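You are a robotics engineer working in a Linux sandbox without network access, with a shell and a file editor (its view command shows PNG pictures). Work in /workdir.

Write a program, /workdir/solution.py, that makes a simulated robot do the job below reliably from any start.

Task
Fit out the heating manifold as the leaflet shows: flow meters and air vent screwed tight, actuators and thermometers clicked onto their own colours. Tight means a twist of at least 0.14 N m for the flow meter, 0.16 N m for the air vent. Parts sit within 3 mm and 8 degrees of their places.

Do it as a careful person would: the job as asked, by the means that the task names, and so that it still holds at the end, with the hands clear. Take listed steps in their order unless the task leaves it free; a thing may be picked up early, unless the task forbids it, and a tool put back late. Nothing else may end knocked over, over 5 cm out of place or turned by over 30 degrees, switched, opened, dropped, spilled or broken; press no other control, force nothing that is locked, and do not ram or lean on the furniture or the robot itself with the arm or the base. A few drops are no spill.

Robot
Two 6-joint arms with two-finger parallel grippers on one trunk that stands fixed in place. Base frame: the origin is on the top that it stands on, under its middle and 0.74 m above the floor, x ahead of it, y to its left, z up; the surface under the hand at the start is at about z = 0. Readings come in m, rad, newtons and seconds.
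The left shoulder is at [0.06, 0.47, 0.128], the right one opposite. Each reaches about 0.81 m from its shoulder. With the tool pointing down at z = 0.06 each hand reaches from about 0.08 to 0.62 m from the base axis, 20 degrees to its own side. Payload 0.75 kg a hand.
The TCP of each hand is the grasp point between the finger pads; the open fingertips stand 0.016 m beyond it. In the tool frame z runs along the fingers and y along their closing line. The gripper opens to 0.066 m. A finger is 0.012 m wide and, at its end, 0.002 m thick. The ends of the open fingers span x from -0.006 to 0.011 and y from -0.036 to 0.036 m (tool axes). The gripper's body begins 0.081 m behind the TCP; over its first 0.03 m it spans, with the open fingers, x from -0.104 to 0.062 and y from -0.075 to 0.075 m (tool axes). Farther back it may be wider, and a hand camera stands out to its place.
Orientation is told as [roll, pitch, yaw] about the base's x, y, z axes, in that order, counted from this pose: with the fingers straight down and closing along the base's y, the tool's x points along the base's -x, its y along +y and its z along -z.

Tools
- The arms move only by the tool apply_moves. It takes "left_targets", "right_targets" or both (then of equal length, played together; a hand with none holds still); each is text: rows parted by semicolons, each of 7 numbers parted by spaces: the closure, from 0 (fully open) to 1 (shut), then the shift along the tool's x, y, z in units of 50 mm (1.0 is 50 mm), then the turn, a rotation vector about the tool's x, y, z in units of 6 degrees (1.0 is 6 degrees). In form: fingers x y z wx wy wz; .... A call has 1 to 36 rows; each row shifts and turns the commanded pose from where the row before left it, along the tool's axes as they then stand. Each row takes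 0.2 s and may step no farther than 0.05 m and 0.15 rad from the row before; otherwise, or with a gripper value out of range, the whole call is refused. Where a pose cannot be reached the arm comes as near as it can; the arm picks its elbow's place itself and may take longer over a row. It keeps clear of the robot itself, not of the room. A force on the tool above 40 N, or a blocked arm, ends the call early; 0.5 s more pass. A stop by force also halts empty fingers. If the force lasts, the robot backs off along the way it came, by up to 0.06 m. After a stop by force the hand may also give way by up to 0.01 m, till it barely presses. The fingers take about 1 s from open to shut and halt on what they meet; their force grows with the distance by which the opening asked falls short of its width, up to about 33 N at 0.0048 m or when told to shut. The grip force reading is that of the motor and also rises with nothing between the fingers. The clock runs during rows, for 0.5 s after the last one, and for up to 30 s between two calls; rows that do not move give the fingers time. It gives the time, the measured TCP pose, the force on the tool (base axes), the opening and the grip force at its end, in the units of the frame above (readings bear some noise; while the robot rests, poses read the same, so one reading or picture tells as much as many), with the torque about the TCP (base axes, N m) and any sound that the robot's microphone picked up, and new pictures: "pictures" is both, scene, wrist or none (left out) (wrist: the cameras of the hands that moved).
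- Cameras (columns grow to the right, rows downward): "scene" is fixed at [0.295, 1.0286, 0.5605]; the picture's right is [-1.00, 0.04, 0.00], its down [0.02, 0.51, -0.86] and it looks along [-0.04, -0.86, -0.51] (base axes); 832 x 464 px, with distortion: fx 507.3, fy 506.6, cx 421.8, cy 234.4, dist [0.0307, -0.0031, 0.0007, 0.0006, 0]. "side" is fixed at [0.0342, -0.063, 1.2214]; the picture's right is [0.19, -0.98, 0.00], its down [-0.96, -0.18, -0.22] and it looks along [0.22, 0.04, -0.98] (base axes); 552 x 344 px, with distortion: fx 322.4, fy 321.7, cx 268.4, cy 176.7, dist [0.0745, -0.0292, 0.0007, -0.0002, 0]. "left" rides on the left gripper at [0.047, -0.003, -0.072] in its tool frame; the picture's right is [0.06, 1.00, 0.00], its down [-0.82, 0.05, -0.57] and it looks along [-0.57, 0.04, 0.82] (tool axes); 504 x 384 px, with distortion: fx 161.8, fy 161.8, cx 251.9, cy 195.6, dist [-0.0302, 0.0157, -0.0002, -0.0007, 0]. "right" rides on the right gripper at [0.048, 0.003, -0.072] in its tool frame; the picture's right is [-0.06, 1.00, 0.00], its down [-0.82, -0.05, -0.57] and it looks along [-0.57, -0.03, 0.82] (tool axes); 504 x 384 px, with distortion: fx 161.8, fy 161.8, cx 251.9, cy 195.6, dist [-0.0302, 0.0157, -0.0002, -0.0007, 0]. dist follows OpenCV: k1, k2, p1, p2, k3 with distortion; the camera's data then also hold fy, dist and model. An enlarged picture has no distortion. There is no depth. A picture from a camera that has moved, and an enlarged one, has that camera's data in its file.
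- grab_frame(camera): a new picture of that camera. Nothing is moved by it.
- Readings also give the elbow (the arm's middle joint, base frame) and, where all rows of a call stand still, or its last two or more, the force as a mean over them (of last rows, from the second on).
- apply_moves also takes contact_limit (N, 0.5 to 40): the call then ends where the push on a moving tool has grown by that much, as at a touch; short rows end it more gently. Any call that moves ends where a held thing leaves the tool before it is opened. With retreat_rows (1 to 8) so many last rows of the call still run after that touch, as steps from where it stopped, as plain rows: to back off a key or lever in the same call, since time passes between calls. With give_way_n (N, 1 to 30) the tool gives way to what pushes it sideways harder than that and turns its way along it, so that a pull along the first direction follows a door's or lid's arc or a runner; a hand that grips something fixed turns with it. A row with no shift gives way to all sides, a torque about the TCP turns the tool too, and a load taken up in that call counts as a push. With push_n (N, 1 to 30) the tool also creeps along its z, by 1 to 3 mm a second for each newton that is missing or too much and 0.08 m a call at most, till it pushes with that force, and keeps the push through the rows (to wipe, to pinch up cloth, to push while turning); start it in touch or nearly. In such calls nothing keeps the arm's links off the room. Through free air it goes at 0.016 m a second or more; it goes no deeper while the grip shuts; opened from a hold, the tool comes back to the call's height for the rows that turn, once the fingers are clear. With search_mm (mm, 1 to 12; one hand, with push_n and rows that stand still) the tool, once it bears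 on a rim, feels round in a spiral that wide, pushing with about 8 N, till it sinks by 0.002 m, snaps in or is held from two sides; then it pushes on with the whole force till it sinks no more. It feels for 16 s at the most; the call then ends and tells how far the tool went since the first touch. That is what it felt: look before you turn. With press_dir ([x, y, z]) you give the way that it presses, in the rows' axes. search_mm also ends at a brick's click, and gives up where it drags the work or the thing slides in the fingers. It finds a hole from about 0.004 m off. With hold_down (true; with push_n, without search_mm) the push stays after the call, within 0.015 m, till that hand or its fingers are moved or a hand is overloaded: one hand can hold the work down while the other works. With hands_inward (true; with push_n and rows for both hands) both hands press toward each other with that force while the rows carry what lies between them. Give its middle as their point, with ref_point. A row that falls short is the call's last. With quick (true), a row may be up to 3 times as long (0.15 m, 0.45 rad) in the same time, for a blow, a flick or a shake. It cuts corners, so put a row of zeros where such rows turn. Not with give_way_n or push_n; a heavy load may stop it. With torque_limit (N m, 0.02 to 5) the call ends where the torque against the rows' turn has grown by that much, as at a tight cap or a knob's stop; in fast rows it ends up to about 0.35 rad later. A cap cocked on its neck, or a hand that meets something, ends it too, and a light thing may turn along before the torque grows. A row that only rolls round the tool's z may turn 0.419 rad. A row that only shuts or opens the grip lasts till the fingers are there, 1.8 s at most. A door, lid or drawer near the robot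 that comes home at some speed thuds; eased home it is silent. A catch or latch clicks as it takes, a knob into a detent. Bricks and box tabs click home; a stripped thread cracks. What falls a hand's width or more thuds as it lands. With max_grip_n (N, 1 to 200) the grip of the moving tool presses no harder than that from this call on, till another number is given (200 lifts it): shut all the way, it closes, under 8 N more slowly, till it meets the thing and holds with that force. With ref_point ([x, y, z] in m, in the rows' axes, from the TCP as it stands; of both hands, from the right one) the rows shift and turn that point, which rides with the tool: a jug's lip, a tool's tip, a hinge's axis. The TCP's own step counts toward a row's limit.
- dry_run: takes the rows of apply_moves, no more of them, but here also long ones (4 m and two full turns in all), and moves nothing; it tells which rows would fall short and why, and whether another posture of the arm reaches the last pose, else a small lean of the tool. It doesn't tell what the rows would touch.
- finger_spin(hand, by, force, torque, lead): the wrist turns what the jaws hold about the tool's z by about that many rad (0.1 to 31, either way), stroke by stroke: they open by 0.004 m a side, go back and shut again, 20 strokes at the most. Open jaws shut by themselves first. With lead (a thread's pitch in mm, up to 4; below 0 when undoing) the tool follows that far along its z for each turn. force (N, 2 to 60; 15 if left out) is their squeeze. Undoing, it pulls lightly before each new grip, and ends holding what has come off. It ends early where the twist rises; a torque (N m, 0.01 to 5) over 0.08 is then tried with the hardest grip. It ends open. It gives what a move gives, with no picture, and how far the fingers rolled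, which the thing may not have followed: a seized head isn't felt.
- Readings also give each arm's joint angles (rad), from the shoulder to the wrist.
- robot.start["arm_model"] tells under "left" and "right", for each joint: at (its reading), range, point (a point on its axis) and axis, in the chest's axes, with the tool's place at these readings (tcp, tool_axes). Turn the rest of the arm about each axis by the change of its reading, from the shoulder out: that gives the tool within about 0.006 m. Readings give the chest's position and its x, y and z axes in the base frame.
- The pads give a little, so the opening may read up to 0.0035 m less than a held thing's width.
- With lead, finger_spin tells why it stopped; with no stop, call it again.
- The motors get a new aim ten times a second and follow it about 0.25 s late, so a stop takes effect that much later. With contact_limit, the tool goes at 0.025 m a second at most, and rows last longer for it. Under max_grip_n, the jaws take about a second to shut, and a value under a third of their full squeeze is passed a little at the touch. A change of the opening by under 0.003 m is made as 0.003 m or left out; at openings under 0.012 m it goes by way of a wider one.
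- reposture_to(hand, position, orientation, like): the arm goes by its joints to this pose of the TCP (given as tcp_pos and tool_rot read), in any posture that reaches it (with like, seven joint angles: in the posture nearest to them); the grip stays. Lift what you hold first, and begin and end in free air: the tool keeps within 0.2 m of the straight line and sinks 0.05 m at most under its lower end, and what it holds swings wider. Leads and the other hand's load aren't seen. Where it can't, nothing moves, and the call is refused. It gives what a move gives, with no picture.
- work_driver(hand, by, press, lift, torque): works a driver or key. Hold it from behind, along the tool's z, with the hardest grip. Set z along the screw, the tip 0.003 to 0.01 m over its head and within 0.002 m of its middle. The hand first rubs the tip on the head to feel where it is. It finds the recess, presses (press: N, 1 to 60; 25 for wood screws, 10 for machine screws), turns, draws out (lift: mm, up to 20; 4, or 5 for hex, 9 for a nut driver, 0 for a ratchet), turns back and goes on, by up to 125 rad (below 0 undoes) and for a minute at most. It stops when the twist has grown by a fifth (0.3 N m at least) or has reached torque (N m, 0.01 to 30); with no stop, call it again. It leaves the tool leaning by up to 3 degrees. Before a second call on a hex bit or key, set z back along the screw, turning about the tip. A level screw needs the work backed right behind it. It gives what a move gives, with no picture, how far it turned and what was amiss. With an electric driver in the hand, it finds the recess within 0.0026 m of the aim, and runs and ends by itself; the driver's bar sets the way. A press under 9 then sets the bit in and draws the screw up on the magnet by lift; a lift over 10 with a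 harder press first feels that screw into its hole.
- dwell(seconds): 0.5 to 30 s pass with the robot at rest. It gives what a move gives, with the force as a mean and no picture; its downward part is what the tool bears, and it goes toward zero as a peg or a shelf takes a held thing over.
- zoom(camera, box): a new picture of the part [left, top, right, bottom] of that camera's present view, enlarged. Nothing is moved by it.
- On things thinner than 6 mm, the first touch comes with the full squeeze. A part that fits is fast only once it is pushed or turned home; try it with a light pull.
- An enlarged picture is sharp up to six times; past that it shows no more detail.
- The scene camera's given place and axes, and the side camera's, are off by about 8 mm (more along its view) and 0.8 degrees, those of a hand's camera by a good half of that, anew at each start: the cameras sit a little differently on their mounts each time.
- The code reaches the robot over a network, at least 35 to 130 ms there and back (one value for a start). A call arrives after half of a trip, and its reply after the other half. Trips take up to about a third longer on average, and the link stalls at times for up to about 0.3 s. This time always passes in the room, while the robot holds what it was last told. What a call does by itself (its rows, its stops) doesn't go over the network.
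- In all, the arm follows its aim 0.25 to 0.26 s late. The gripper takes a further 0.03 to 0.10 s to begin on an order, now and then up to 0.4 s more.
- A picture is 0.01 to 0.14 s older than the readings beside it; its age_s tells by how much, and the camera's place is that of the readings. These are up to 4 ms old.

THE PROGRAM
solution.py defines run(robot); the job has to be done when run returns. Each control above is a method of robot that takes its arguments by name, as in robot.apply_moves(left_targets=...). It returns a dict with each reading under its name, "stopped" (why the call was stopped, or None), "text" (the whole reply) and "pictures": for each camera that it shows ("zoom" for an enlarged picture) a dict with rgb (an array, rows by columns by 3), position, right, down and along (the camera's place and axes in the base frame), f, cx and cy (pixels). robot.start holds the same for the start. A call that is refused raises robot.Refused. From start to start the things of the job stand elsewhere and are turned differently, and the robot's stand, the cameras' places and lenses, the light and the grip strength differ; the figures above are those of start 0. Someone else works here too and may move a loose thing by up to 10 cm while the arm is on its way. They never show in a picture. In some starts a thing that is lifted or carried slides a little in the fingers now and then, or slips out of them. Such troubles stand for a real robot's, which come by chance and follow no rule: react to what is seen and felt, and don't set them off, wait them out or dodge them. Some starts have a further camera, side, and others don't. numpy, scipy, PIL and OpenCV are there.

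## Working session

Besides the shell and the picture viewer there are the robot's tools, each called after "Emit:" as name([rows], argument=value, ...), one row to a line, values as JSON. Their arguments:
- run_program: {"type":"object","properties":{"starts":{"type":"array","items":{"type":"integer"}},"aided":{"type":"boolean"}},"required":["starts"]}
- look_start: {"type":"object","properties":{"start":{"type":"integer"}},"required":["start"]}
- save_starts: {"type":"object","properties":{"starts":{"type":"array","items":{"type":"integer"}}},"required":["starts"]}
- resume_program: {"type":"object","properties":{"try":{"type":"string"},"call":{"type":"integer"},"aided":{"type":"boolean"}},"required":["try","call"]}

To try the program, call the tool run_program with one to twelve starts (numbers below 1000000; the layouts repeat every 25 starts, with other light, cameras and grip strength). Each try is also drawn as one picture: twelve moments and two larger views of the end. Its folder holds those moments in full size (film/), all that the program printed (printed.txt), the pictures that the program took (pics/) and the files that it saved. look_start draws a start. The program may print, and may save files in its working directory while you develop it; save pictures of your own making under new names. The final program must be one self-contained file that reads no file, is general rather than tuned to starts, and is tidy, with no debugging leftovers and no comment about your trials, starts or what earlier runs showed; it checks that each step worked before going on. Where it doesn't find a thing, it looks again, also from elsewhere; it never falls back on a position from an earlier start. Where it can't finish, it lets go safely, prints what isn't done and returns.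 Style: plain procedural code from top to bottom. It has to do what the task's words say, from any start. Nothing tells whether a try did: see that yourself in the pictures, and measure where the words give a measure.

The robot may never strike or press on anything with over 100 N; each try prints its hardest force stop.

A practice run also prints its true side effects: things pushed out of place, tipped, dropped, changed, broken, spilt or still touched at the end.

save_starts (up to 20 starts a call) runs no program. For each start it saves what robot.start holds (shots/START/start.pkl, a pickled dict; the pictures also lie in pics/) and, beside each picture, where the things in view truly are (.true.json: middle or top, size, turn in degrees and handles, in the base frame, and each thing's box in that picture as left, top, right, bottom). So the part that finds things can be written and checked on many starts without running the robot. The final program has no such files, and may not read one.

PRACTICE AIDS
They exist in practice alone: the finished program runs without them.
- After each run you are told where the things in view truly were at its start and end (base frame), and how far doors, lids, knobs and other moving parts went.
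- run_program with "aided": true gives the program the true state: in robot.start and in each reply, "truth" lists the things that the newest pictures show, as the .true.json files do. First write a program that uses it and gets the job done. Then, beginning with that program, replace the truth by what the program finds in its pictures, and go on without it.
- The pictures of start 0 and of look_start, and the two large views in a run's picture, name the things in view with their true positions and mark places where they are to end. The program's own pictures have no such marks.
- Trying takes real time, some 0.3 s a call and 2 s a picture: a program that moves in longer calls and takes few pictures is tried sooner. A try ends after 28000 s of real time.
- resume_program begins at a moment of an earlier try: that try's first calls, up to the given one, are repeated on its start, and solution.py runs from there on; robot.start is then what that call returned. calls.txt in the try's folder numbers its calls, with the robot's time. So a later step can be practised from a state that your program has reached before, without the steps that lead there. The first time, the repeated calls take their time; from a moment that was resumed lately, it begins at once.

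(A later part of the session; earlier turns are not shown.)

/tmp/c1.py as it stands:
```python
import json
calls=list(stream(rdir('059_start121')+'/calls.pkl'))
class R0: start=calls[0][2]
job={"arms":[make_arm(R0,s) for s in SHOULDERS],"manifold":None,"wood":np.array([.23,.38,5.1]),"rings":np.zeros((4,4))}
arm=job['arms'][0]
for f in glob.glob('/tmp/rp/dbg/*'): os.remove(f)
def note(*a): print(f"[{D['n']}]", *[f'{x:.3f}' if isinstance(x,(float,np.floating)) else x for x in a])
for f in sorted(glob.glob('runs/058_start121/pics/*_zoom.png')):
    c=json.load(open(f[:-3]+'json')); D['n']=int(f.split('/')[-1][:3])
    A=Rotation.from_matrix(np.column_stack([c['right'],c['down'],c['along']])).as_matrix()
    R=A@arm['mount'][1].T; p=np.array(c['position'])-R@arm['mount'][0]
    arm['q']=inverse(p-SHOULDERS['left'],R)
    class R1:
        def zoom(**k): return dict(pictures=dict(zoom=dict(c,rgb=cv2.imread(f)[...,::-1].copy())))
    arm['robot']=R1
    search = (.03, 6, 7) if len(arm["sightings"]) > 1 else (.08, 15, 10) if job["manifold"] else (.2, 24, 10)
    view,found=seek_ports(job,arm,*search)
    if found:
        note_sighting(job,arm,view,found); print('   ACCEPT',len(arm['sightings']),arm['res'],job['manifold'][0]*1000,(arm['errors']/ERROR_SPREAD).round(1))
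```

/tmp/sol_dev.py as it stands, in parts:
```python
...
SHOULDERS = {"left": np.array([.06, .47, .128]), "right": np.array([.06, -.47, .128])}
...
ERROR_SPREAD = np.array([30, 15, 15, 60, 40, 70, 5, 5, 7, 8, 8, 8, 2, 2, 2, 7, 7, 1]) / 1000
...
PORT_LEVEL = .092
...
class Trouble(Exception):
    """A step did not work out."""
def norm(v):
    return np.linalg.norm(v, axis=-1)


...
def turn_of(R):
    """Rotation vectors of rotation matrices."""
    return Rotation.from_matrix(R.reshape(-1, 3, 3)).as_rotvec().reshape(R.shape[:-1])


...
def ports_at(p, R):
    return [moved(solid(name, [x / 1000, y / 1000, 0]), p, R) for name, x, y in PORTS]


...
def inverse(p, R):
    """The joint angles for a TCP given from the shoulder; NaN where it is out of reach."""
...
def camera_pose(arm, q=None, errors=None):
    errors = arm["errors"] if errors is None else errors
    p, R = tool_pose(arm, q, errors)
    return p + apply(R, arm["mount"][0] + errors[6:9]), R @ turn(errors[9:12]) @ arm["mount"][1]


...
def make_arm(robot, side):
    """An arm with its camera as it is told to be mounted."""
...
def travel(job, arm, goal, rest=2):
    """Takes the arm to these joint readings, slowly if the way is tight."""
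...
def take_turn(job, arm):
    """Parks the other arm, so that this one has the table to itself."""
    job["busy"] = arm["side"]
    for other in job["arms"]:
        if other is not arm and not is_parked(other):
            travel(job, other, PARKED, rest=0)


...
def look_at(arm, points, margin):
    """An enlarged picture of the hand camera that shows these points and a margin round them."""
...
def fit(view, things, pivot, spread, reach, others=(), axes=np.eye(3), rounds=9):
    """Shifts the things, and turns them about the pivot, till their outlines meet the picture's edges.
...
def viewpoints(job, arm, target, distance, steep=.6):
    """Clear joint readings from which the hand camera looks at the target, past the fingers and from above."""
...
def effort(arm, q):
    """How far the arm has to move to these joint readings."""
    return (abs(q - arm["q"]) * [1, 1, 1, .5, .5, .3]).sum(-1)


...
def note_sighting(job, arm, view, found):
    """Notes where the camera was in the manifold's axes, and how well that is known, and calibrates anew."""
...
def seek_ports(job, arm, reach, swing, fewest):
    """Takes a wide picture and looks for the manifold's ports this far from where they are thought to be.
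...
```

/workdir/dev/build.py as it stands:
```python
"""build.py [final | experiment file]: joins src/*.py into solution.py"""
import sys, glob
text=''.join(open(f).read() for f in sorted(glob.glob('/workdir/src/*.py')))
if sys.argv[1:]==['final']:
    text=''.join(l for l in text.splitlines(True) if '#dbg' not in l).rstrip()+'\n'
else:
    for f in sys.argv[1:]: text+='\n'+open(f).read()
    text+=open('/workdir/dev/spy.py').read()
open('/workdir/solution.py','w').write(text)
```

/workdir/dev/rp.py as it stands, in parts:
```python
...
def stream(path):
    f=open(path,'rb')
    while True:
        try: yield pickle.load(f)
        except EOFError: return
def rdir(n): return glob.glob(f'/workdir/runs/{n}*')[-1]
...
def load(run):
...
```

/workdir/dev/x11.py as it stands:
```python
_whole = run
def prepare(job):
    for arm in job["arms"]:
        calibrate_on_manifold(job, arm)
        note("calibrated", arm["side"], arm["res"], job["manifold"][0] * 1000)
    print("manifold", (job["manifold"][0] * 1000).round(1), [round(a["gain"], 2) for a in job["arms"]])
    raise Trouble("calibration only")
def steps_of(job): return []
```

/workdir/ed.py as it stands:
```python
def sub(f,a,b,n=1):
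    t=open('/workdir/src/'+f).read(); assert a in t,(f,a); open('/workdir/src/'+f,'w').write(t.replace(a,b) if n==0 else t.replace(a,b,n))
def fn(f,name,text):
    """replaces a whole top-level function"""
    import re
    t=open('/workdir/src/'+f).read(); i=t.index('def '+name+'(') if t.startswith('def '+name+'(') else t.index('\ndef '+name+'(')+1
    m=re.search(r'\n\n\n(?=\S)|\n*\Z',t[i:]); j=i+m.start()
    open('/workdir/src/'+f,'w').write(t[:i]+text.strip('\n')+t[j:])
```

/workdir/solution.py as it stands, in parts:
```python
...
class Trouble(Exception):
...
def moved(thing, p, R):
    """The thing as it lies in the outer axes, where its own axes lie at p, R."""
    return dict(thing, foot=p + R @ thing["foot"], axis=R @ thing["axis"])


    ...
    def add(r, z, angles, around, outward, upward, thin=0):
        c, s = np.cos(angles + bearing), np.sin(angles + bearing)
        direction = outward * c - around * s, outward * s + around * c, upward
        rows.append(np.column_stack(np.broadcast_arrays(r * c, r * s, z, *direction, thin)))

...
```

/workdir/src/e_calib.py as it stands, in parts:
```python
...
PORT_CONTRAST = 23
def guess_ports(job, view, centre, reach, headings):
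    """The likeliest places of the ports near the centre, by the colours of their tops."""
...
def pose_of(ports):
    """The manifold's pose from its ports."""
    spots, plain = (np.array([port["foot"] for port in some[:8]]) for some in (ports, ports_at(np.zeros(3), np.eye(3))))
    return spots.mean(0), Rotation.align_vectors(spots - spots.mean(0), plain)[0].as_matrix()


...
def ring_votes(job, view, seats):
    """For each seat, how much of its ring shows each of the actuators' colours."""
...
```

```bash
cd /workdir && nproc && cat > /tmp/c2.py <<'E'
import json, multiprocessing as mp
calls=list(stream(rdir('059_start121')+'/calls.pkl'))
class R0: start=calls[0][2]
def show(*a,**k): pass
cv2.setNumThreads(1)
def trial(seed):
    global note
    rng=np.random.default_rng(seed); log=[]
    def note(*a): log.append(a)
    job={"arms":[make_arm(R0,s) for s in SHOULDERS],"manifold":None,"wood":np.array([.23,.38,5.1]),"rings":np.zeros((4,4))}
    arm=job['arms'][0]; out=''; boxes=[]
    for f in sorted(glob.glob('runs/058_start121/pics/*_zoom.png')):
        c=json.load(open(f[:-3]+'json')); D['n']=int(f.split('/')[-1][:3])
        A=Rotation.from_matrix(np.column_stack([c['right'],c['down'],c['along']])).as_matrix()
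        R=A@arm['mount'][1].T; p=np.array(c['position'])-R@arm['mount'][0]
        arm['q']=inverse(p-SHOULDERS['left'],R)+rng.normal(0,.0007*(seed>0),6)
        class R1:
            def zoom(box,**k):
                L=arm['lens']; s=L['f']/c['f']; l,t=L['centre']-np.array([c['cx'],c['cy']])*s
                boxes.append(int(round(abs(np.array(box)-[l,t,l+504*s,t+384*s]).max())))
                return dict(pictures=dict(zoom=dict(c,rgb=cv2.imread(f)[...,::-1].copy())))
        arm['robot']=R1
        search = (.03, 6, 7) if len(arm["sightings"]) > 1 else (.08, 15, 10) if job["manifold"] else (.2, 24, 10)
        view,found=seek_ports(job,arm,*search)
        if found:
            n=len(arm['sightings']); note_sighting(job,arm,view,found)
            out+=f" {found['quality']*100:.0f}"+('' if len(arm['sightings'])>n else 'x')
        else: out+=' --'
        if len(arm['sightings'])==9 and seed: break
    return seed,len(arm['sightings']),out,round(arm['res'].max(),1),boxes if seed==0 or len(arm['sightings'])<9 else ''
with mp.get_context('fork').Pool(min(8,os.cpu_count())) as P:
    for r in P.imap(trial,range(32)): print(*r,flush=True)
E
OMP_NUM_THREADS=1 OPENBLAS_NUM_THREADS=1 timeout 550 ./rx /tmp/c2.py 2>&1 | cut -c1-250
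```

```text
2
0 21  -- 74 82 84 -- 83 89 82 86 -- 89 82 78 83 81 83 83 80 80 82 86 83 85 82 1.7 [5, 4, 4, 3, 84, 52, 40, 14, 18, 101, 50, 37, 50, 100, 42, 22, 55, 56, 75, 113, 2, 4, 4, 2]
1 9  -- 73 81 83 -- 77 89 82 86 -- 87 82 1.8 
2 9  -- 74 81 83 -- 83 89 82 86 -- 88 82 1.4 
3 9  -- 72 81 84 -- 83 89 82 86 -- 88 82 2.1 
4 9  -- 75 82 84 -- 82 89 82 85 -- 87 82 1.8 
5 9  -- 73 81 83 86 83 89 82 86 -- 89 1.3 
6 9  -- 74 81 83 86 82 89 82 86 -- 88 2.4 
7 7  -- 75 81 77 -- -- -- -- -- -- -- 81x -- -- 80x -- -- 80x 77x 82x 86 83 85 85 1.7 [5, 4, 4, 5, 4, 4, 4, 2, 2, 7, 2, 4, 4, 3, 5, 5, 3, 2, 2, 1, 3, 7, 4, 2]
8 9  -- 74 81 84 86 82 89 82 84 -- 86 2.2 
9 9  -- 75 81 83 -- 83 89 82 85 -- 88 82 2.0 
10 9  -- 76 82 78 -- -- -- -- -- -- -- 81x -- -- 80x 83 83 80 80 81 86 2.2 
11 9  -- 76 82 83 87 83 89 82 85 -- 89 1.6 
12 9  -- 71 81 84 86 82 89 82 85 -- 88 1.7 
13 9  -- 73 81 83 86 82 89 82 85 -- 89 1.8 
14 9  -- 76 82 84 87 82 89 82 85 -- 88 1.8 
15 9  -- 73 81 83 -- 82 89 81 86 -- 89 82 1.8 
16 9  -- 74 81 83 86 82 89 82 86 -- 88 1.9 
17 9  -- 75 81 83 86 82 89 76 82 -- 89 2.0 
18 9  -- -- 83 -- -- -- -- 80 84 -- 88 82 78 78 81 83 1.4 
19 4  -- 73 81 77 -- -- -- -- -- -- -- 81x -- -- 79x -- -- 79x 77x -- 87x -- 85x 85 0.8 [5, 4, 4, 4, 5, 5, 4, 3, 3, 9, 2, 5, 4, 3, 2, 4, 4, 4, 3, 2, 23, 46, 91, 2]
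20 9  -- 72 81 83 86 82 89 82 86 -- 89 2.0 
21 9  -- -- 83 -- -- -- -- 81 85 -- 88 82 78 84 81 83 1.6 
22 7  -- 74 81 77 -- -- -- -- -- -- -- 81x -- -- 79x -- -- 79x 77x 79x 86 83 85 85 2.0 [6, 4, 4, 6, 4, 4, 6, 3, 5, 12, 2, 5, 5, 4, 2, 4, 3, 3, 2, 4, 3, 4, 4, 2]
23 9  -- 74 82 84 -- 82 89 82 86 -- 88 82 2.0 
24 9  -- 73 82 82 87 82 89 -- 86 -- 87 82 2.0 
25 9  -- -- 83 -- -- -- -- 80 84 -- 88 82 78 83 81 83 2.1 
26 7  -- 70 81 77 -- -- -- -- -- -- -- 81x -- -- 80x -- -- 79x 77x 73x 87 83 85 85 1.7 [6, 4, 4, 3, 5, 6, 3, 4, 5, 12, 2, 5, 4, 4, 6, 6, 3, 4, 3, 7, 2, 6, 4, 2]
27 9  -- 75 81 83 86 82 89 82 87 -- 88 2.0 
28 9  -- 76 82 84 -- 83 89 82 86 -- 88 82 1.7 
29 9  -- 76 82 84 87 82 89 82 86 -- 88 2.4 
30 9  -- 74 81 84 86 81 89 82 85 -- 87 2.3 
31 9  -- 75 81 83 86 82 89 82 86 -- 88 1.5 
```

```bash
cd /workdir && sed -e "s/arm\['q'\]=inverse(p-SHOULDERS\['left'\],R)/arm['q']=inverse(p-SHOULDERS['left'],R)+rng.normal(0,.0007,6)/" -e "1a rng=np.random.default_rng(7)" -e "s/_zoom.png')):/_zoom.png'))[:12]:/" /tmp/c1.py > /tmp/c3.py; echo "dbg('0011*',2,700)" >> /tmp/c3.py; ./rx /tmp/c3.py 2>&1 | sed -E 's/  +/ /g; s/\[ /[/g' | cut -c1-200
```

```text
[3] seek left 0.721 1.000 0.495 279 9 [25.85 105.02 -0.66]
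[3] seek left 0.500 1.118 0.188 290 9 [25.18 49.88 0.73]
[3] seek left 0.544 1.118 0.339 256 9 [24.3 160.7 -1.59]
[6] seek left 0.749 1.118 0.692 296 11 [24.45 105.05 -0.34]
 ACCEPT 1 [0.2] [316.99 101.45 91.56] [-0. -0.2 -0.1 -0.4 0. -0. -0. -0. -0.2 0. 0. -0. -0. -0. 0.1 -0.1 0. -0. ]
[8] seek left 0.810 1.192 0.714 496 11 [4.93 0.79 1.84]
 ACCEPT 2 [0.87 0.65] [320.66 101.71 92.2 ] [0. -0.6 -0. -0.6 0.2 0.4 -0.6 0. 0.4 0.2 -0.4 0. -0. 0. -0. -0.5 -0. 0. ]
[11] seek left 0.471 1.177 0.286 472 10 [-0.84 -11.03 -1.14]
[11] seek left 0.583 1.177 0.324 487 10 [-3.61 -13.66 2.35]
[11] seek left 0.773 1.310 0.459 406 8 [-0.38 43.55 4.95]
 ACCEPT 3 [1.2 3.23 2.32] [308.03 146.32 96.92] [-0. -6. 6.8 -0.2 -0.4 -0.8 -0.3 4.5 0.5 -0.6 2.2 -0.2 0. -0. -0.5 -0.4 -0.4 -0. ]
[15] seek left 0.352 1.415 0.237 554 11 [-16.39 -1.92 -7.57]
[15] seek left 0.600 1.415 0.249 538 11 [-16.13 -2.72 -2.5 ]
[15] seek left 0.325 1.391 0.195 567 11 [-12.37 2.11 -3.96]
[19] seek left 0.337 1.391 0.231 567 10 [1.14 2.17 -4.14]
[19] seek left 0.538 1.391 0.230 558 10 [6.43 -1.44 -7.29]
[19] seek left 0.655 1.391 0.359 544 10 [7.57 -1.49 -13.8 ]
[22] seek left 0.630 1.318 0.195 411 9 [-6.62 -0.47 -5. ]
[22] seek left 0.390 1.224 0.222 419 9 [-14.37 3.38 -6.05]
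[22] seek left 0.469 1.224 0.269 409 9 [-3.61 -3.18 -7.63]
[25] seek left 0.294 1.224 0.152 567 11 [5.04 -11.36 -9.71]
[25] seek left 0.298 1.224 0.183 511 11 [6.71 -62.73 -32.09]
[25] seek left 0.391 1.224 0.192 557 11 [4.08 -6.99 -23.37]
[27] seek left 0.725 1.224 0.135 548 10 [27.44 -10.06 -11.11]
[27] seek left 0.267 1.285 0.101 547 10 [25.54 -2.01 -18.04]
[27] seek left 0.296 1.285 0.115 531 10 [21.5 -7.56 -11.45]
[30] seek left 0.693 1.285 0.355 337 7 [-20.73 24.11 -14.98]
[30] seek left 0.831 1.232 0.808 274 5 [-17.95 -30.53 -14.05]
[30] seek left 0.349 1.155 0.180 298 6 [-7.4 -34.99 -14.5 ]
[32] seek left 0.502 1.155 0.135 478 10 [-22.53 1.6 -1.2 ]
[32] seek left 0.647 1.155 0.188 476 10 [-22.77 2.23 -0.11]
[32] seek left 0.360 1.155 0.255 425 9 [-20.44 -48.44 -12.68]
[35] seek left 0.812 1.155 0.706 381 7 [26.1 -31.88 -20.23]
 ACCEPT 3 [1.2 3.23 2.32] [308.03 146.32 96.92] [-0. -6. 6.8 -0.2 -0.4 -0.8 -0.3 4.5 0.5 -0.6 2.2 -0.2 0. 0. -0.5 -0.4 -0.4 -0. ]
```

View /tmp/a.png

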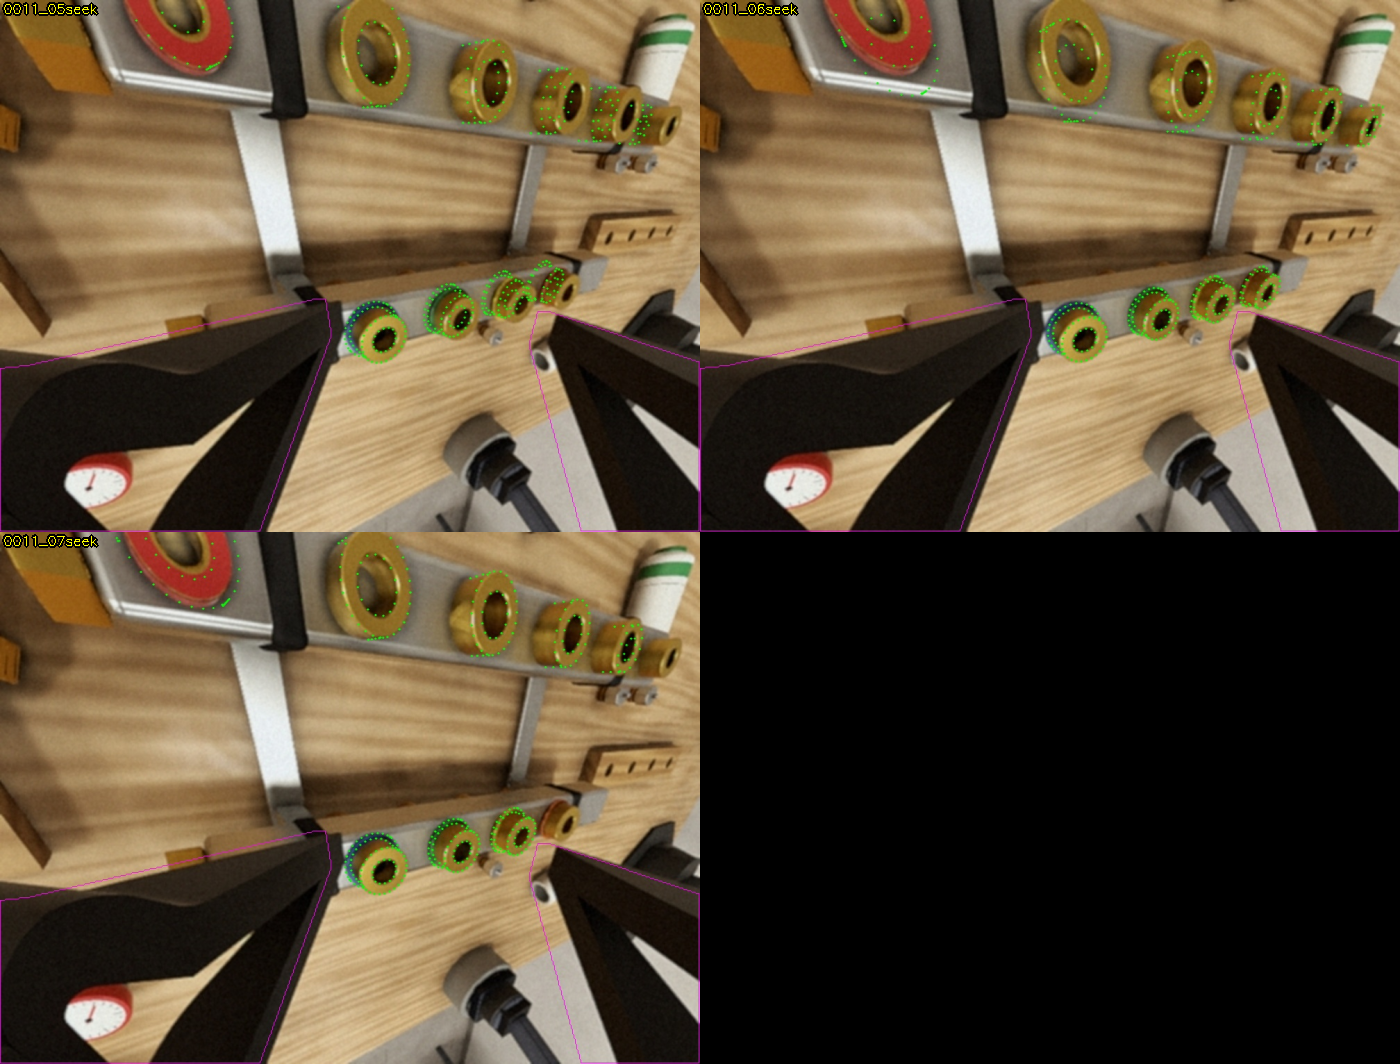

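```bash
cd /workdir && cat > /tmp/c4.py <<'E'
import re
N=[];RES=[];off={};looks=[];Q=[]
for d in sorted(glob.glob('runs/0[3-5]*')):
    js=sorted(glob.glob(d+'/job_*.pkl'))
    if not js or not os.path.exists(d+'/out.txt'): continue
    L=[l for l in open(d+'/out.txt') if '] seek ' in l]
    if not L: continue
    j=pickle.load(open(js[0],'rb'))
    for a in j['arms']:
        N.append((round(norm(a['errors']/ERROR_SPREAD),1),round(abs(a['errors']/ERROR_SPREAD).max(),1),d[5:])); RES.append((round(a['res'].max(),1),d[5:]))
        last={}
        for l in L:
            if a['side'] in l:
                w=l.replace('[',' ').replace(']',' ').split(); last[int(w[0])]=[float(x) for x in w[3:]]
        looks.append((len(last),d[5:])); k=0
        for n,v in sorted(last.items()):
            if len(v)==8 and v[0]>.7 and v[2]>.4 and v[4]>=(7 if k>1 else 10):
                off.setdefault((a['side'],k),[]).append(norm(np.array(v[5:7]))); k+=1; Q.append((v[0],v[2]))
print(len(N)); print('norm',[tuple(map(str,x)) for x in sorted(N)[-6:]],np.median([n[0] for n in N])); print('res',[f'{a} {b}' for a,b in sorted(RES)[-25:]],np.median([r[0] for r in RES])); print('looks',sorted(looks)[-10:])
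for k,v in sorted(off.items()): print(k,len(v),np.percentile(v,[50,90,99,100]).round(1))
print(np.percentile(Q,[0,1,2,5,10,25,50],axis=0).T)
E
./rx /tmp/c4.py
```

```text
222
norm [('3.2', '1.9', '033_start34'), ('3.2', '2.0', '041_start59'), ('3.3', '1.7', '043_start81'), ('3.3', '2.0', '034_start34'), ('3.3', '2.0', '043_start84'), ('3.8', '2.0', '057_start109')] 2.1
res ['3.0 038_start13', '3.1 040_start41', '3.1 057_start119', '3.2 032_start4', '3.3 041_start59', '3.4 041_start52', '3.4 041_start53', '3.5 032_start26', '3.5 033_start34', '3.6 033_start28', '3.7 038_start13', '3.7 043_start76', '3.7 057_start119', '3.8 030_start3', '3.8 043_start81', '4.0 032_start4', '4.2 043_start77', '4.4 033_start30', '4.6 057_start116', '4.7 055_start95', '5.2 034_start27', '5.6 055_start88', '5.7 039_start16', '6.0 043_start84', '6.2 041_start60'] 1.3
looks [(12, '038_start22'), (12, '041_start51'), (12, '041_start53'), (12, '055_start85'), (12, '055_start86'), (12, '057_start105'), (12, '057_start110'), (13, '041_start50'), (13, '041_start60'), (14, '057_start111')]
('left', 0) 48 [ 71.5 110.2 148.4 149. ]
('left', 1) 48 [ 1.9  7.5 12.9 13.4]
('left', 2) 48 [ 4.5 10.  16.5 18.6]
('left', 3) 48 [0.8 1.4 3.1 3.7]
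('left', 4) 48 [0.5 1.  2.1 2.5]
('left', 5) 48 [0.4 0.9 1.2 1.2]
('left', 6) 48 [0.4 0.8 1.  1. ]
('left', 7) 48 [0.3 0.7 0.9 0.9]
('left', 8) 48 [0.3 0.6 0.7 0.8]
('right', 0) 48 [12.8 24.7 31.5 33.2]
('right', 1) 48 [ 1.5 10.6 14.8 16.7]
('right', 2) 48 [ 3.7 10.3 12.6 12.9]
('right', 3) 48 [0.7 1.5 2.4 2.5]
('right', 4) 48 [0.4 1.2 2.  2.5]
('right', 5) 48 [0.5 0.8 1.3 1.3]
('right', 6) 48 [0.4 0.9 1.5 1.5]
('right', 7) 48 [0.3 0.7 1.2 1.2]
('right', 8) 48 [0.3 0.7 0.9 0.9]
[[0.71 0.73 0.75 0.78 0.8  0.83 0.85]
 [0.41 0.46 0.48 0.58 0.63 0.7  0.75]]
```

```bash
cd /workdir && cat > /tmp/e.py <<'E'
import sys; sys.path.insert(0,'/workdir')
from ed import sub, fn
fn('e_calib.py','seek_ports','''
def fit_ports(view, ports):
    """Fits the ports to the picture, and again with a wide reach while that helps a poor fit."""
    best = dict(things=ports, quality=-1)
    while best["quality"] < .8:
        found = best
        for slack in (.004, .002):
            found = fit(view, found["things"], view["p"], [.03] * 3 + [.08] * 3, slack, rounds=7)
        if found["quality"] < best["quality"] + .01:
            break
        best = found
    return best


def seek_ports(job, arm, reach, swing, fewest):
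    """Takes a wide picture and looks for the manifold's ports this far from where they are thought to be.

    The contrast of their edges sets the gain that makes up for a soft or dark camera.
    """
    centre, R = job["manifold"] or (np.array([.3, 0, PORT_LEVEL]), np.eye(3))
    view = look_at(arm, np.array([port["foot"] for port in ports_at(centre, R)]), reach)
    for ports in guess_ports(job, view, centre, reach, turn_of(R)[2] + np.radians(np.arange(-swing, swing + 1, 3))):
        found = fit_ports(view, ports)
        near = abs(pose_of(found["things"])[0] - centre).max() < reach
        note("seek", arm["side"], found["quality"], arm["gain"], found["weakest"], found["points"], found["seen"], (pose_of(found["things"])[0] - centre) * 1000); show(view, found["things"], "seek")  #dbg
        if found["quality"] > .55:
            arm["gain"] = float(np.clip(arm["gain"] * (PORT_CONTRAST / found["contrast"]) ** .4, 1, 2))
        if near and found["quality"] > .7 and found["weakest"] > .4 and found["seen"] >= fewest:
            return view, found
    return view, None
''')
fn('e_calib.py','calibrate_on_manifold','''
def calibrate_on_manifold(job, arm):
    """Looks at the manifold from postures that differ as much as they can.

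    The arm starts afresh if its sightings agree only with unlikely errors, or if several looks in a row add none.
    """
    take_turn(job, arm)
    tried, in_vain, known = [], 0, {key: job[key] for key in ("manifold", "rings")}
    while len(arm["sightings"]) < 9:
        if len(tried) == 45:
            raise Trouble("the manifold is not seen well enough")
        count, centre = len(arm["sightings"]), job["manifold"][0] if job["manifold"] else np.array([.3, 0, PORT_LEVEL])
        if count > 1:
            target = centre + SHOULDERS[arm["side"]] * [0, .1, 0]
            q = np.vstack([viewpoints(job, arm, target, distance, .7) for distance in (.17, .23)])
            merit = np.min([norm((q - other) * [2, 2, 2, 1.5, 1.5, .6]) for other in tried], 0) - .1 * effort(arm, q)
        else:
            q = np.vstack([viewpoints(job, arm, centre, distance, .6) for distance in (.27, .33)])
            merit = abs(camera_pose(arm, q)[1][:, 1, 0]) - .05 * effort(arm, q)
            merit -= sum(2 * (norm(q - other) < .5) for other in tried)
        tried.append(q[merit.argmax()])
        travel(job, arm, tried[-1])
        search = (.03, 6, 7) if count > 1 else (.08, 15, 10) if job["manifold"] else (.2, 24, 10)
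        view, found = seek_ports(job, arm, *search)
        if found:
            note_sighting(job, arm, view, found)
            job["rings"] = job["rings"] + ring_votes(job, view, found["things"][4:8])
        in_vain = 0 if len(arm["sightings"]) > count else in_vain + 1
        if in_vain == 6 or norm(arm["errors"] / ERROR_SPREAD) > 7:
            note("afresh", arm["side"], in_vain)  #dbg
            job.update(known)
            arm.update(sightings=[], errors=np.zeros(18))
''')
E
python3 /tmp/e.py && sed -i 's/range(32)/[0,1,2,3,4,7,10,18,19,21,22,25,26,33,34,35,36,37,38,39]/; s/boxes if seed==0 or/boxes if/' /tmp/c2.py && OMP_NUM_THREADS=1 OPENBLAS_NUM_THREADS=1 timeout 550 ./rx /tmp/c2.py 2>&1 | cut -c1-250
```

```text
0 22  -- 77 82 84 87 82 89 82 86 -- 88 82 78 83 81 83 84 80 80 81 86 83 85 85 1.5 
1 9  -- 76 81 84 86 82 89 82 86 -- 89 2.0 
2 9  -- 75 81 83 86 83 89 82 86 -- 88 1.5 
3 9  -- 76 81 83 86 83 89 82 85 -- 89 1.8 
4 9  -- 77 82 83 87 83 89 82 86 -- 87 1.7 
7 9  -- 75 81 -- 87 83 89 82 86 -- 88 82 1.7 
10 9  -- 76 82 84 87 83 89 82 86 -- 87 1.7 
18 9  -- 76 81 83 86 82 89 82 86 -- 87 1.9 
19 9  -- 76 81 83 86 82 89 82 86 -- 88 1.8 
21 9  -- 76 81 83 86 82 89 82 86 -- 88 1.8 
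22 9  -- 76 81 83 87 82 89 82 86 -- 88 2.0 
25 9  -- 76 81 83 87 82 89 82 85 -- 89 1.8 
26 9  -- 76 81 83 88 84 90 82 86 -- 88 2.6 
33 9  -- 77 82 84 87 83 89 82 87 -- 87 2.5 
34 9  -- 76 81 83 86 82 89 82 85 -- 87 1.4 
35 9  -- 76 81 84 86 83 89 82 86 -- 88 2.2 
36 9  -- 75 81 83 86 82 89 82 83 -- 88 1.3 
37 9  -- 76 81 83 86 82 89 82 86 -- 89 1.7 
38 9  -- 76 81 83 86 82 89 82 86 -- 87 1.6 
39 9  -- 77 82 84 87 82 89 82 86 -- 88 2.5 
```

```bash
cd /workdir && python3 - <<'E'
import sys; sys.path.insert(0,'/workdir')
from ed import sub
sub('e_calib.py','(.2, 24, 10)','(.26, 24, 10)')
E
cat > /tmp/c5.py <<'E'
import multiprocessing as mp, itertools
def show(*a,**k): pass
def note(*a): pass
cv2.setNumThreads(1)
def trial(d):
    calls=list(itertools.islice(stream(d+'/calls.pkl'),80)); views={v['n']:v for v in itertools.islice(stream(d+'/views.pkl'),40)}
    ns=sorted({int(l[1:l.index(']')]) for l in open(d+'/out.txt') if '] seek ' in l})
    class R0: start=calls[0][2]
    job={"arms":[make_arm(R0,s) for s in SHOULDERS],"manifold":None,"wood":np.array([.23,.38,5.1]),"rings":np.zeros((4,4))}
    out=''; t=time.process_time()
    for n in ns:
        v=views[n]; arm=job['arms'][v['side']=='right']; arm.update(q=v['q'],gap=v['gap'])
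        class R1:
            def zoom(**k): return dict(pictures=dict(zoom=dec(calls[n][2]['pictures']['zoom'])))
        arm['robot']=R1
        search = (.03, 6, 7) if len(arm["sightings"]) > 1 else (.08, 15, 10) if job["manifold"] else (.26, 24, 10)
        view,found=seek_ports(job,arm,*search)
        if found:
            k=len(arm['sightings']); note_sighting(job,arm,view,found); out+=v['side'][0] if len(arm['sightings'])>k else 'x'
        else: out+='-'
    old=pickle.load(open(min(glob.glob(d+'/job_*.pkl'),key=lambda f:int(f.split('_')[-1][:-4])),'rb'))
    return d[5:],out,[float(round(a['res'].max(),1)) for a in job['arms']],'old',[float(round(a['res'].max(),1)) for a in old['arms']],'norm',[float(round(norm(a['errors']/ERROR_SPREAD),1)) for a in job['arms']],round(time.process_time()-t)
ds=[d for d in sorted(glob.glob('runs/05[57]_*')+glob.glob('runs/04[13]_*')) if os.path.exists(d+'/calls.pkl')]
with mp.get_context('fork').Pool(2) as P:
    for r in P.imap(trial,ds): print(*r,flush=True)
E
OMP_NUM_THREADS=1 OPENBLAS_NUM_THREADS=1 timeout 570 ./rx /tmp/c5.py 2>&1 | cut -c1-250
```

```text
041_start50 -llllllllllllrrrrrrrrr [1.4, 1.3] old [1.1, 1.3] norm [1.7, 1.9] 9
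041_start51 -ll-llllllllrrrrrr-rrr [2.2, 1.0] old [2.1, 1.0] norm [2.6, 2.0] 9
041_start52 -lllllllllrrrrrrrrr [1.0, 1.4] old [1.0, 3.4] norm [2.0, 2.0] 7
041_start54 lllllllllrrrrrrr-rrr [1.3, 1.0] old [1.3, 1.0] norm [2.1, 1.6] 7
041_start55 lllllllllrrrrrrrrrr [1.4, 0.9] old [1.4, 0.9] norm [1.9, 1.9] 7
041_start56 l-llllllllrrrrrrrrrr [1.3, 2.1] old [1.3, 1.9] norm [2.4, 3.2] 7
041_start57 lllllllllrr-rrrrrrr [1.3, 0.9] old [1.3, 0.9] norm [1.8, 2.0] 7
041_start58 llllllllllrrrrrrrrrrr [1.2, 1.4] old [1.2, 1.3] norm [2.1, 1.9] 7
041_start59 lllllllllrrrrrrrr-r [1.2, 3.3] old [1.2, 3.3] norm [1.9, 3.2] 8
041_start60 -lllllllllrrrrrr-rrrrrr [1.2, 1.3] old [1.2, 6.2] norm [2.0, 1.6] 10
041_start61 -lllllllllrrrrrrrrrr [1.0, 1.4] old [1.0, 2.3] norm [2.8, 2.2] 8
043_start72 -lllllllllrrrrrrrrr [1.2, 1.2] old [2.1, 1.1] norm [2.5, 2.5] 7
043_start74 -llllllllllrrrrrrrrrr [1.4, 1.0] old [1.3, 2.6] norm [1.6, 1.9] 8
043_start75 -llllllllllrrrrrrrrr [1.2, 1.3] old [1.1, 1.2] norm [1.4, 2.8] 8
043_start76 lllllllllrrrrrrrrr [0.8, 1.0] old [3.7, 1.0] norm [2.4, 1.8] 7
043_start77 lllllllllrrrrrrrrr [1.3, 1.3] old [1.3, 4.2] norm [2.0, 2.3] 6
043_start78 lllllllllrrrrr-rrrr [1.2, 1.5] old [1.2, 1.5] norm [2.4, 2.4] 7
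043_start79 lllllllllrrrrrrrrrr [1.2, 1.4] old [1.2, 1.5] norm [2.2, 1.3] 6
043_start80 lllllllll-rrrrrrrrr [1.4, 1.4] old [2.7, 1.4] norm [2.4, 2.0] 7
043_start81 llllllllllrrrrrrr-rr [1.2, 2.1] old [1.1, 3.8] norm [2.1, 3.3] 7
043_start82 lllllllllrrrrrrrrr [1.0, 0.9] old [1.0, 0.9] norm [1.8, 1.9] 6
043_start83 lllllllllll-rrrrrrrrr [1.2, 1.0] old [2.0, 1.0] norm [2.6, 2.0] 8
043_start84 ll-lllllllrrrrrrrrr [1.0, 3.0] old [1.0, 6.0] norm [2.1, 3.3] 7
055_start85 -lllllllllrrrrrr-rrrrr [1.1, 0.9] old [1.1, 0.9] norm [1.5, 2.0] 9
055_start86 --llllll-lllrrrrrrr-rr [1.3, 1.0] old [1.3, 1.0] norm [2.2, 2.5] 10
055_start87 llllllllllrrrrrrrrrr [1.0, 2.4] old [0.8, 2.0] norm [2.1, 2.2] 8
055_start88 -lllllllll--rrrrrrrrr [1.3, 1.3] old [1.5, 5.6] norm [2.4, 2.8] 9
055_start89 lllllllllrrrrrrrrr [1.2, 0.9] old [1.5, 1.2] norm [2.3, 1.8] 6
055_start90 llllllllllrrrrrrrrr [1.0, 1.2] old [2.0, 1.2] norm [1.7, 2.1] 7
055_start91 --lllllllllrrrrrrrrr [1.6, 0.8] old [1.5, 0.8] norm [2.3, 2.4] 9
055_start92 lllllllllrrrrrrrrr [2.0, 1.2] old [2.0, 1.2] norm [1.8, 1.7] 5
055_start93 llllllllllrrrrrrrrrr [1.0, 0.9] old [1.0, 0.9] norm [1.8, 1.6] 7
055_start94 lllllllllrrrrrrrrr [1.8, 0.8] old [1.9, 0.8] norm [2.3, 2.0] 6
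055_start95 lllllllllrrrrrrrrr [1.1, 0.8] old [4.7, 2.4] norm [2.4, 2.3] 6
055_start96 -lllllllllrrrrrrrrr [1.0, 2.0] old [2.6, 2.0] norm [2.6, 2.4] 7
057_start105 lllllllll-rrrrrrrr-rr [1.5, 1.0] old [1.5, 0.9] norm [1.7, 3.2] 8
057_start109 lllllllllrrrrrrrrrrr [1.2, 2.1] old [1.2, 2.1] norm [2.0, 3.9] 7
057_start110 -llllllllllrrrrrr-rrrrr [1.0, 1.0] old [0.9, 1.1] norm [1.3, 1.3] 9
057_start111 --lllllllllrr-rrrrrrrrrrr [1.3, 2.0] old [1.3, 1.1] norm [2.1, 2.8] 11
057_start112 llllllllllrrrrrrrrr [1.1, 1.8] old [1.0, 1.8] norm [1.5, 2.3] 7
057_start113 lllllllllrrrrrrrrr [1.2, 1.2] old [2.1, 1.2] norm [2.2, 2.5] 6
057_start114 ll-lllllllrrrrrrrrr [1.4, 1.3] old [1.4, 1.3] norm [3.0, 2.0] 7
057_start115 lllllllllrrrrrrrrr [0.8, 0.8] old [0.8, 0.8] norm [1.6, 2.6] 6
057_start116 -lllllllllrrrrrrrrr [4.6, 1.0] old [4.6, 2.2] norm [1.6, 2.6] 8
057_start117 llllllllllrrrrrrrrr [1.5, 1.0] old [1.5, 1.0] norm [1.9, 1.6] 6
057_start118 lllllllllrrrrrrrrr [1.1, 0.9] old [1.1, 1.8] norm [1.4, 1.8] 6
057_start119 lllllllllrrrrrrrrr [1.2, 0.8] old [3.7, 3.1] norm [2.0, 2.0] 6
```

```bash
cd /workdir && cat > dev/x12.py <<'E'
_seek = seek_ports; _spoilt = set()
def seek_ports(job, arm, *a):
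    view, found = _seek(job, arm, *a)
    if found and arm["side"] not in _spoilt and len(arm["sightings"]) == (2 if arm["side"] == "left" else 0):
        _spoilt.add(arm["side"]); note("spoilt")
        found["things"] = [moved(t, np.array([0, .055, 0]), np.eye(3)) for t in found["things"]]
    return view, found
E
python3 dev/build.py dev/x11.py dev/x12.py && python3 -m py_compile solution.py
```

```text
(no output)
```

Emit:
run_program(starts=[121])

```text
start 121: the program ran to its end; ended at 138 s after 55 calls; force stops 0; side effects: none; picture: runs/060_start121/film.png
truly, at the start (base frame, m): locking collar middle [0.311, 0.629, 0.007], turned 65.0 degrees; locking collar middle [0.45, 0.377, 0.007], turned 137.0 degrees; locking collar middle [0.212, 0.459, 0.007], turned -74.0 degrees; locking collar middle [0.437, 0.58, 0.007], turned -16.0 degrees; valve insert middle [0.359, -0.114, 0.016], turned 143.0 degrees; valve insert middle [0.194, 0.015, 0.016], turned 87.0 degrees; valve insert middle [0.446, 0.03, 0.016], turned -172.0 degrees; valve insert middle [0.36, -0.173, 0.016], turned 123.0 degrees; yellow actuator middle [0.326, -0.457, 0.02], turned -158.0 degrees; blue actuator middle [0.498, -0.051, 0.02], turned -111.0 degrees; green actuator middle [0.43, -0.122, 0.02], turned 4.0 degrees; orange actuator middle [0.134, -0.121, 0.02], turned -72.0 degrees; flow meter middle [0.563, 0.365, 0.011], turned -92.0 degrees; flow meter middle [0.475, 0.258, 0.011], turned 79.0 degrees; flow meter middle [0.369, 0.303, 0.011], turned 17.0 degrees; flow meter middle [0.448, 0.472, 0.011], turned 30.0 degrees
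truly, at the end (base frame, m): locking collar middle [0.311, 0.629, 0.007], turned 65.0 degrees; locking collar middle [0.45, 0.377, 0.007], turned 137.0 degrees; locking collar middle [0.212, 0.459, 0.007], turned -74.0 degrees; locking collar middle [0.437, 0.58, 0.007], turned -16.0 degrees; valve insert middle [0.359, -0.114, 0.016], turned 143.0 degrees; valve insert middle [0.194, 0.015, 0.016], turned 87.0 degrees; valve insert middle [0.446, 0.03, 0.016], turned -172.0 degrees; valve insert middle [0.36, -0.173, 0.016], turned 123.0 degrees; yellow actuator middle [0.326, -0.457, 0.02], turned -158.0 degrees; blue actuator middle [0.498, -0.051, 0.02], turned -111.0 degrees; green actuator middle [0.43, -0.122, 0.02], turned 4.0 degrees; orange actuator middle [0.134, -0.121, 0.02], turned -72.0 degrees; flow meter middle [0.563, 0.365, 0.011], turned -92.0 degrees; flow meter middle [0.475, 0.258, 0.011], turned 79.0 degrees; flow meter middle [0.369, 0.303, 0.011], turned 17.0 degrees; flow meter middle [0.448, 0.472, 0.011], turned 30.0 degrees
manifold [318.4  99.8  92.2] [1.2, 1.18]
Stopped: calibration only.
The manifold is fitted out.
```

```bash
cd /workdir && ./lg 060_start121 0 200 130
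```

```text
[3] seek left 0.710 1.000 0.531 263 9 [26.01 105.54 -0.88]
[3] seek left 0.539 1.116 0.195 267 9 [27.25 50.63 -2.42]
[3] seek left 0.539 1.116 0.410 244 8 [22.84 160.71 1.52]
[5] seek left 0.750 1.116 0.674 275 11 [24.65 105.24 -0.31]
[7] seek left 0.816 1.186 0.575 495 11 [5. 0.93 1.44]
[9] seek left 0.814 1.178 0.767 486 10 [0.45 -11.09 4.87]
[9] spoilt
[9] afresh left 0
[11] seek left 0.846 1.265 0.784 316 11 [32.13 93.17 1.01]
[13] seek left 0.792 1.222 0.664 522 11 [2.54 -3.21 3.67]
[16] seek left 0.836 1.214 0.773 442 8 [-6.19 4.47 -2.47]
[18] seek left 0.849 1.167 0.794 549 11 [-0.85 0.42 -0.09]
[20] seek left 0.834 1.203 0.746 595 10 [-0.12 -0.58 0.47]
[22] seek left 0.854 1.245 0.791 521 11 [0.14 -0.15 0.06]
[24] seek left 0.861 1.251 0.682 459 8 [0.14 0. -0.55]
[26] seek left 0.837 1.212 0.750 467 9 [-0.11 0.09 0.28]
[28] seek left 0.824 1.268 0.653 406 10 [-0.4 -0.01 -0.22]
[28] calibrated left [0.82 0.46 0.99 0.62 0.52 0.46 1.04 0.9 0.65] [317.8 98.13 92.6 ]
[32] seek right 0.846 1.000 0.769 510 11 [1.91 28.62 13.97]
[32] spoilt
[32] afresh right 0
[34] seek right 0.845 1.035 0.788 495 11 [2.57 31.34 16.02]
[36] seek right 0.840 1.074 0.799 445 11 [-4.41 -1.89 -3.03]
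[38] seek right 0.824 1.097 0.613 392 8 [1.67 1.17 0.15]
[40] seek right 0.808 1.106 0.667 461 8 [0.51 -0.77 0.2 ]
[44] seek right 0.825 1.225 0.718 400 9 [-0.08 0.63 0.05]
[46] seek right 0.841 1.164 0.790 493 11 [-1.1 -0.53 -0.65]
[48] seek right 0.817 1.232 0.731 266 7 [-0.47 -0.11 -0.72]
[50] seek right 0.869 1.237 0.797 572 10 [-0.25 -0.65 -0.91]
[52] seek right 0.862 1.167 0.790 534 10 [0.04 -0.78 -0.37]
[52] calibrated right [0.44 0.92 1.13 2.01 1.59 1.41 1.08 1.23 1.47] [318.43 99.79 92.23]
[55] real s 90.582 cpu 12.438
```

```bash
cd /workdir && python3 dev/build.py final && cp solution.py keep/final_v4.py && rm -rf keep/src_v6 && cp -r src keep/src_v6 && python3 dev/build.py && python3 -m py_compile solution.py && df -h /workdir | tail -1
```

```text
/dev/vda        252G   13G   69G  16% /
```

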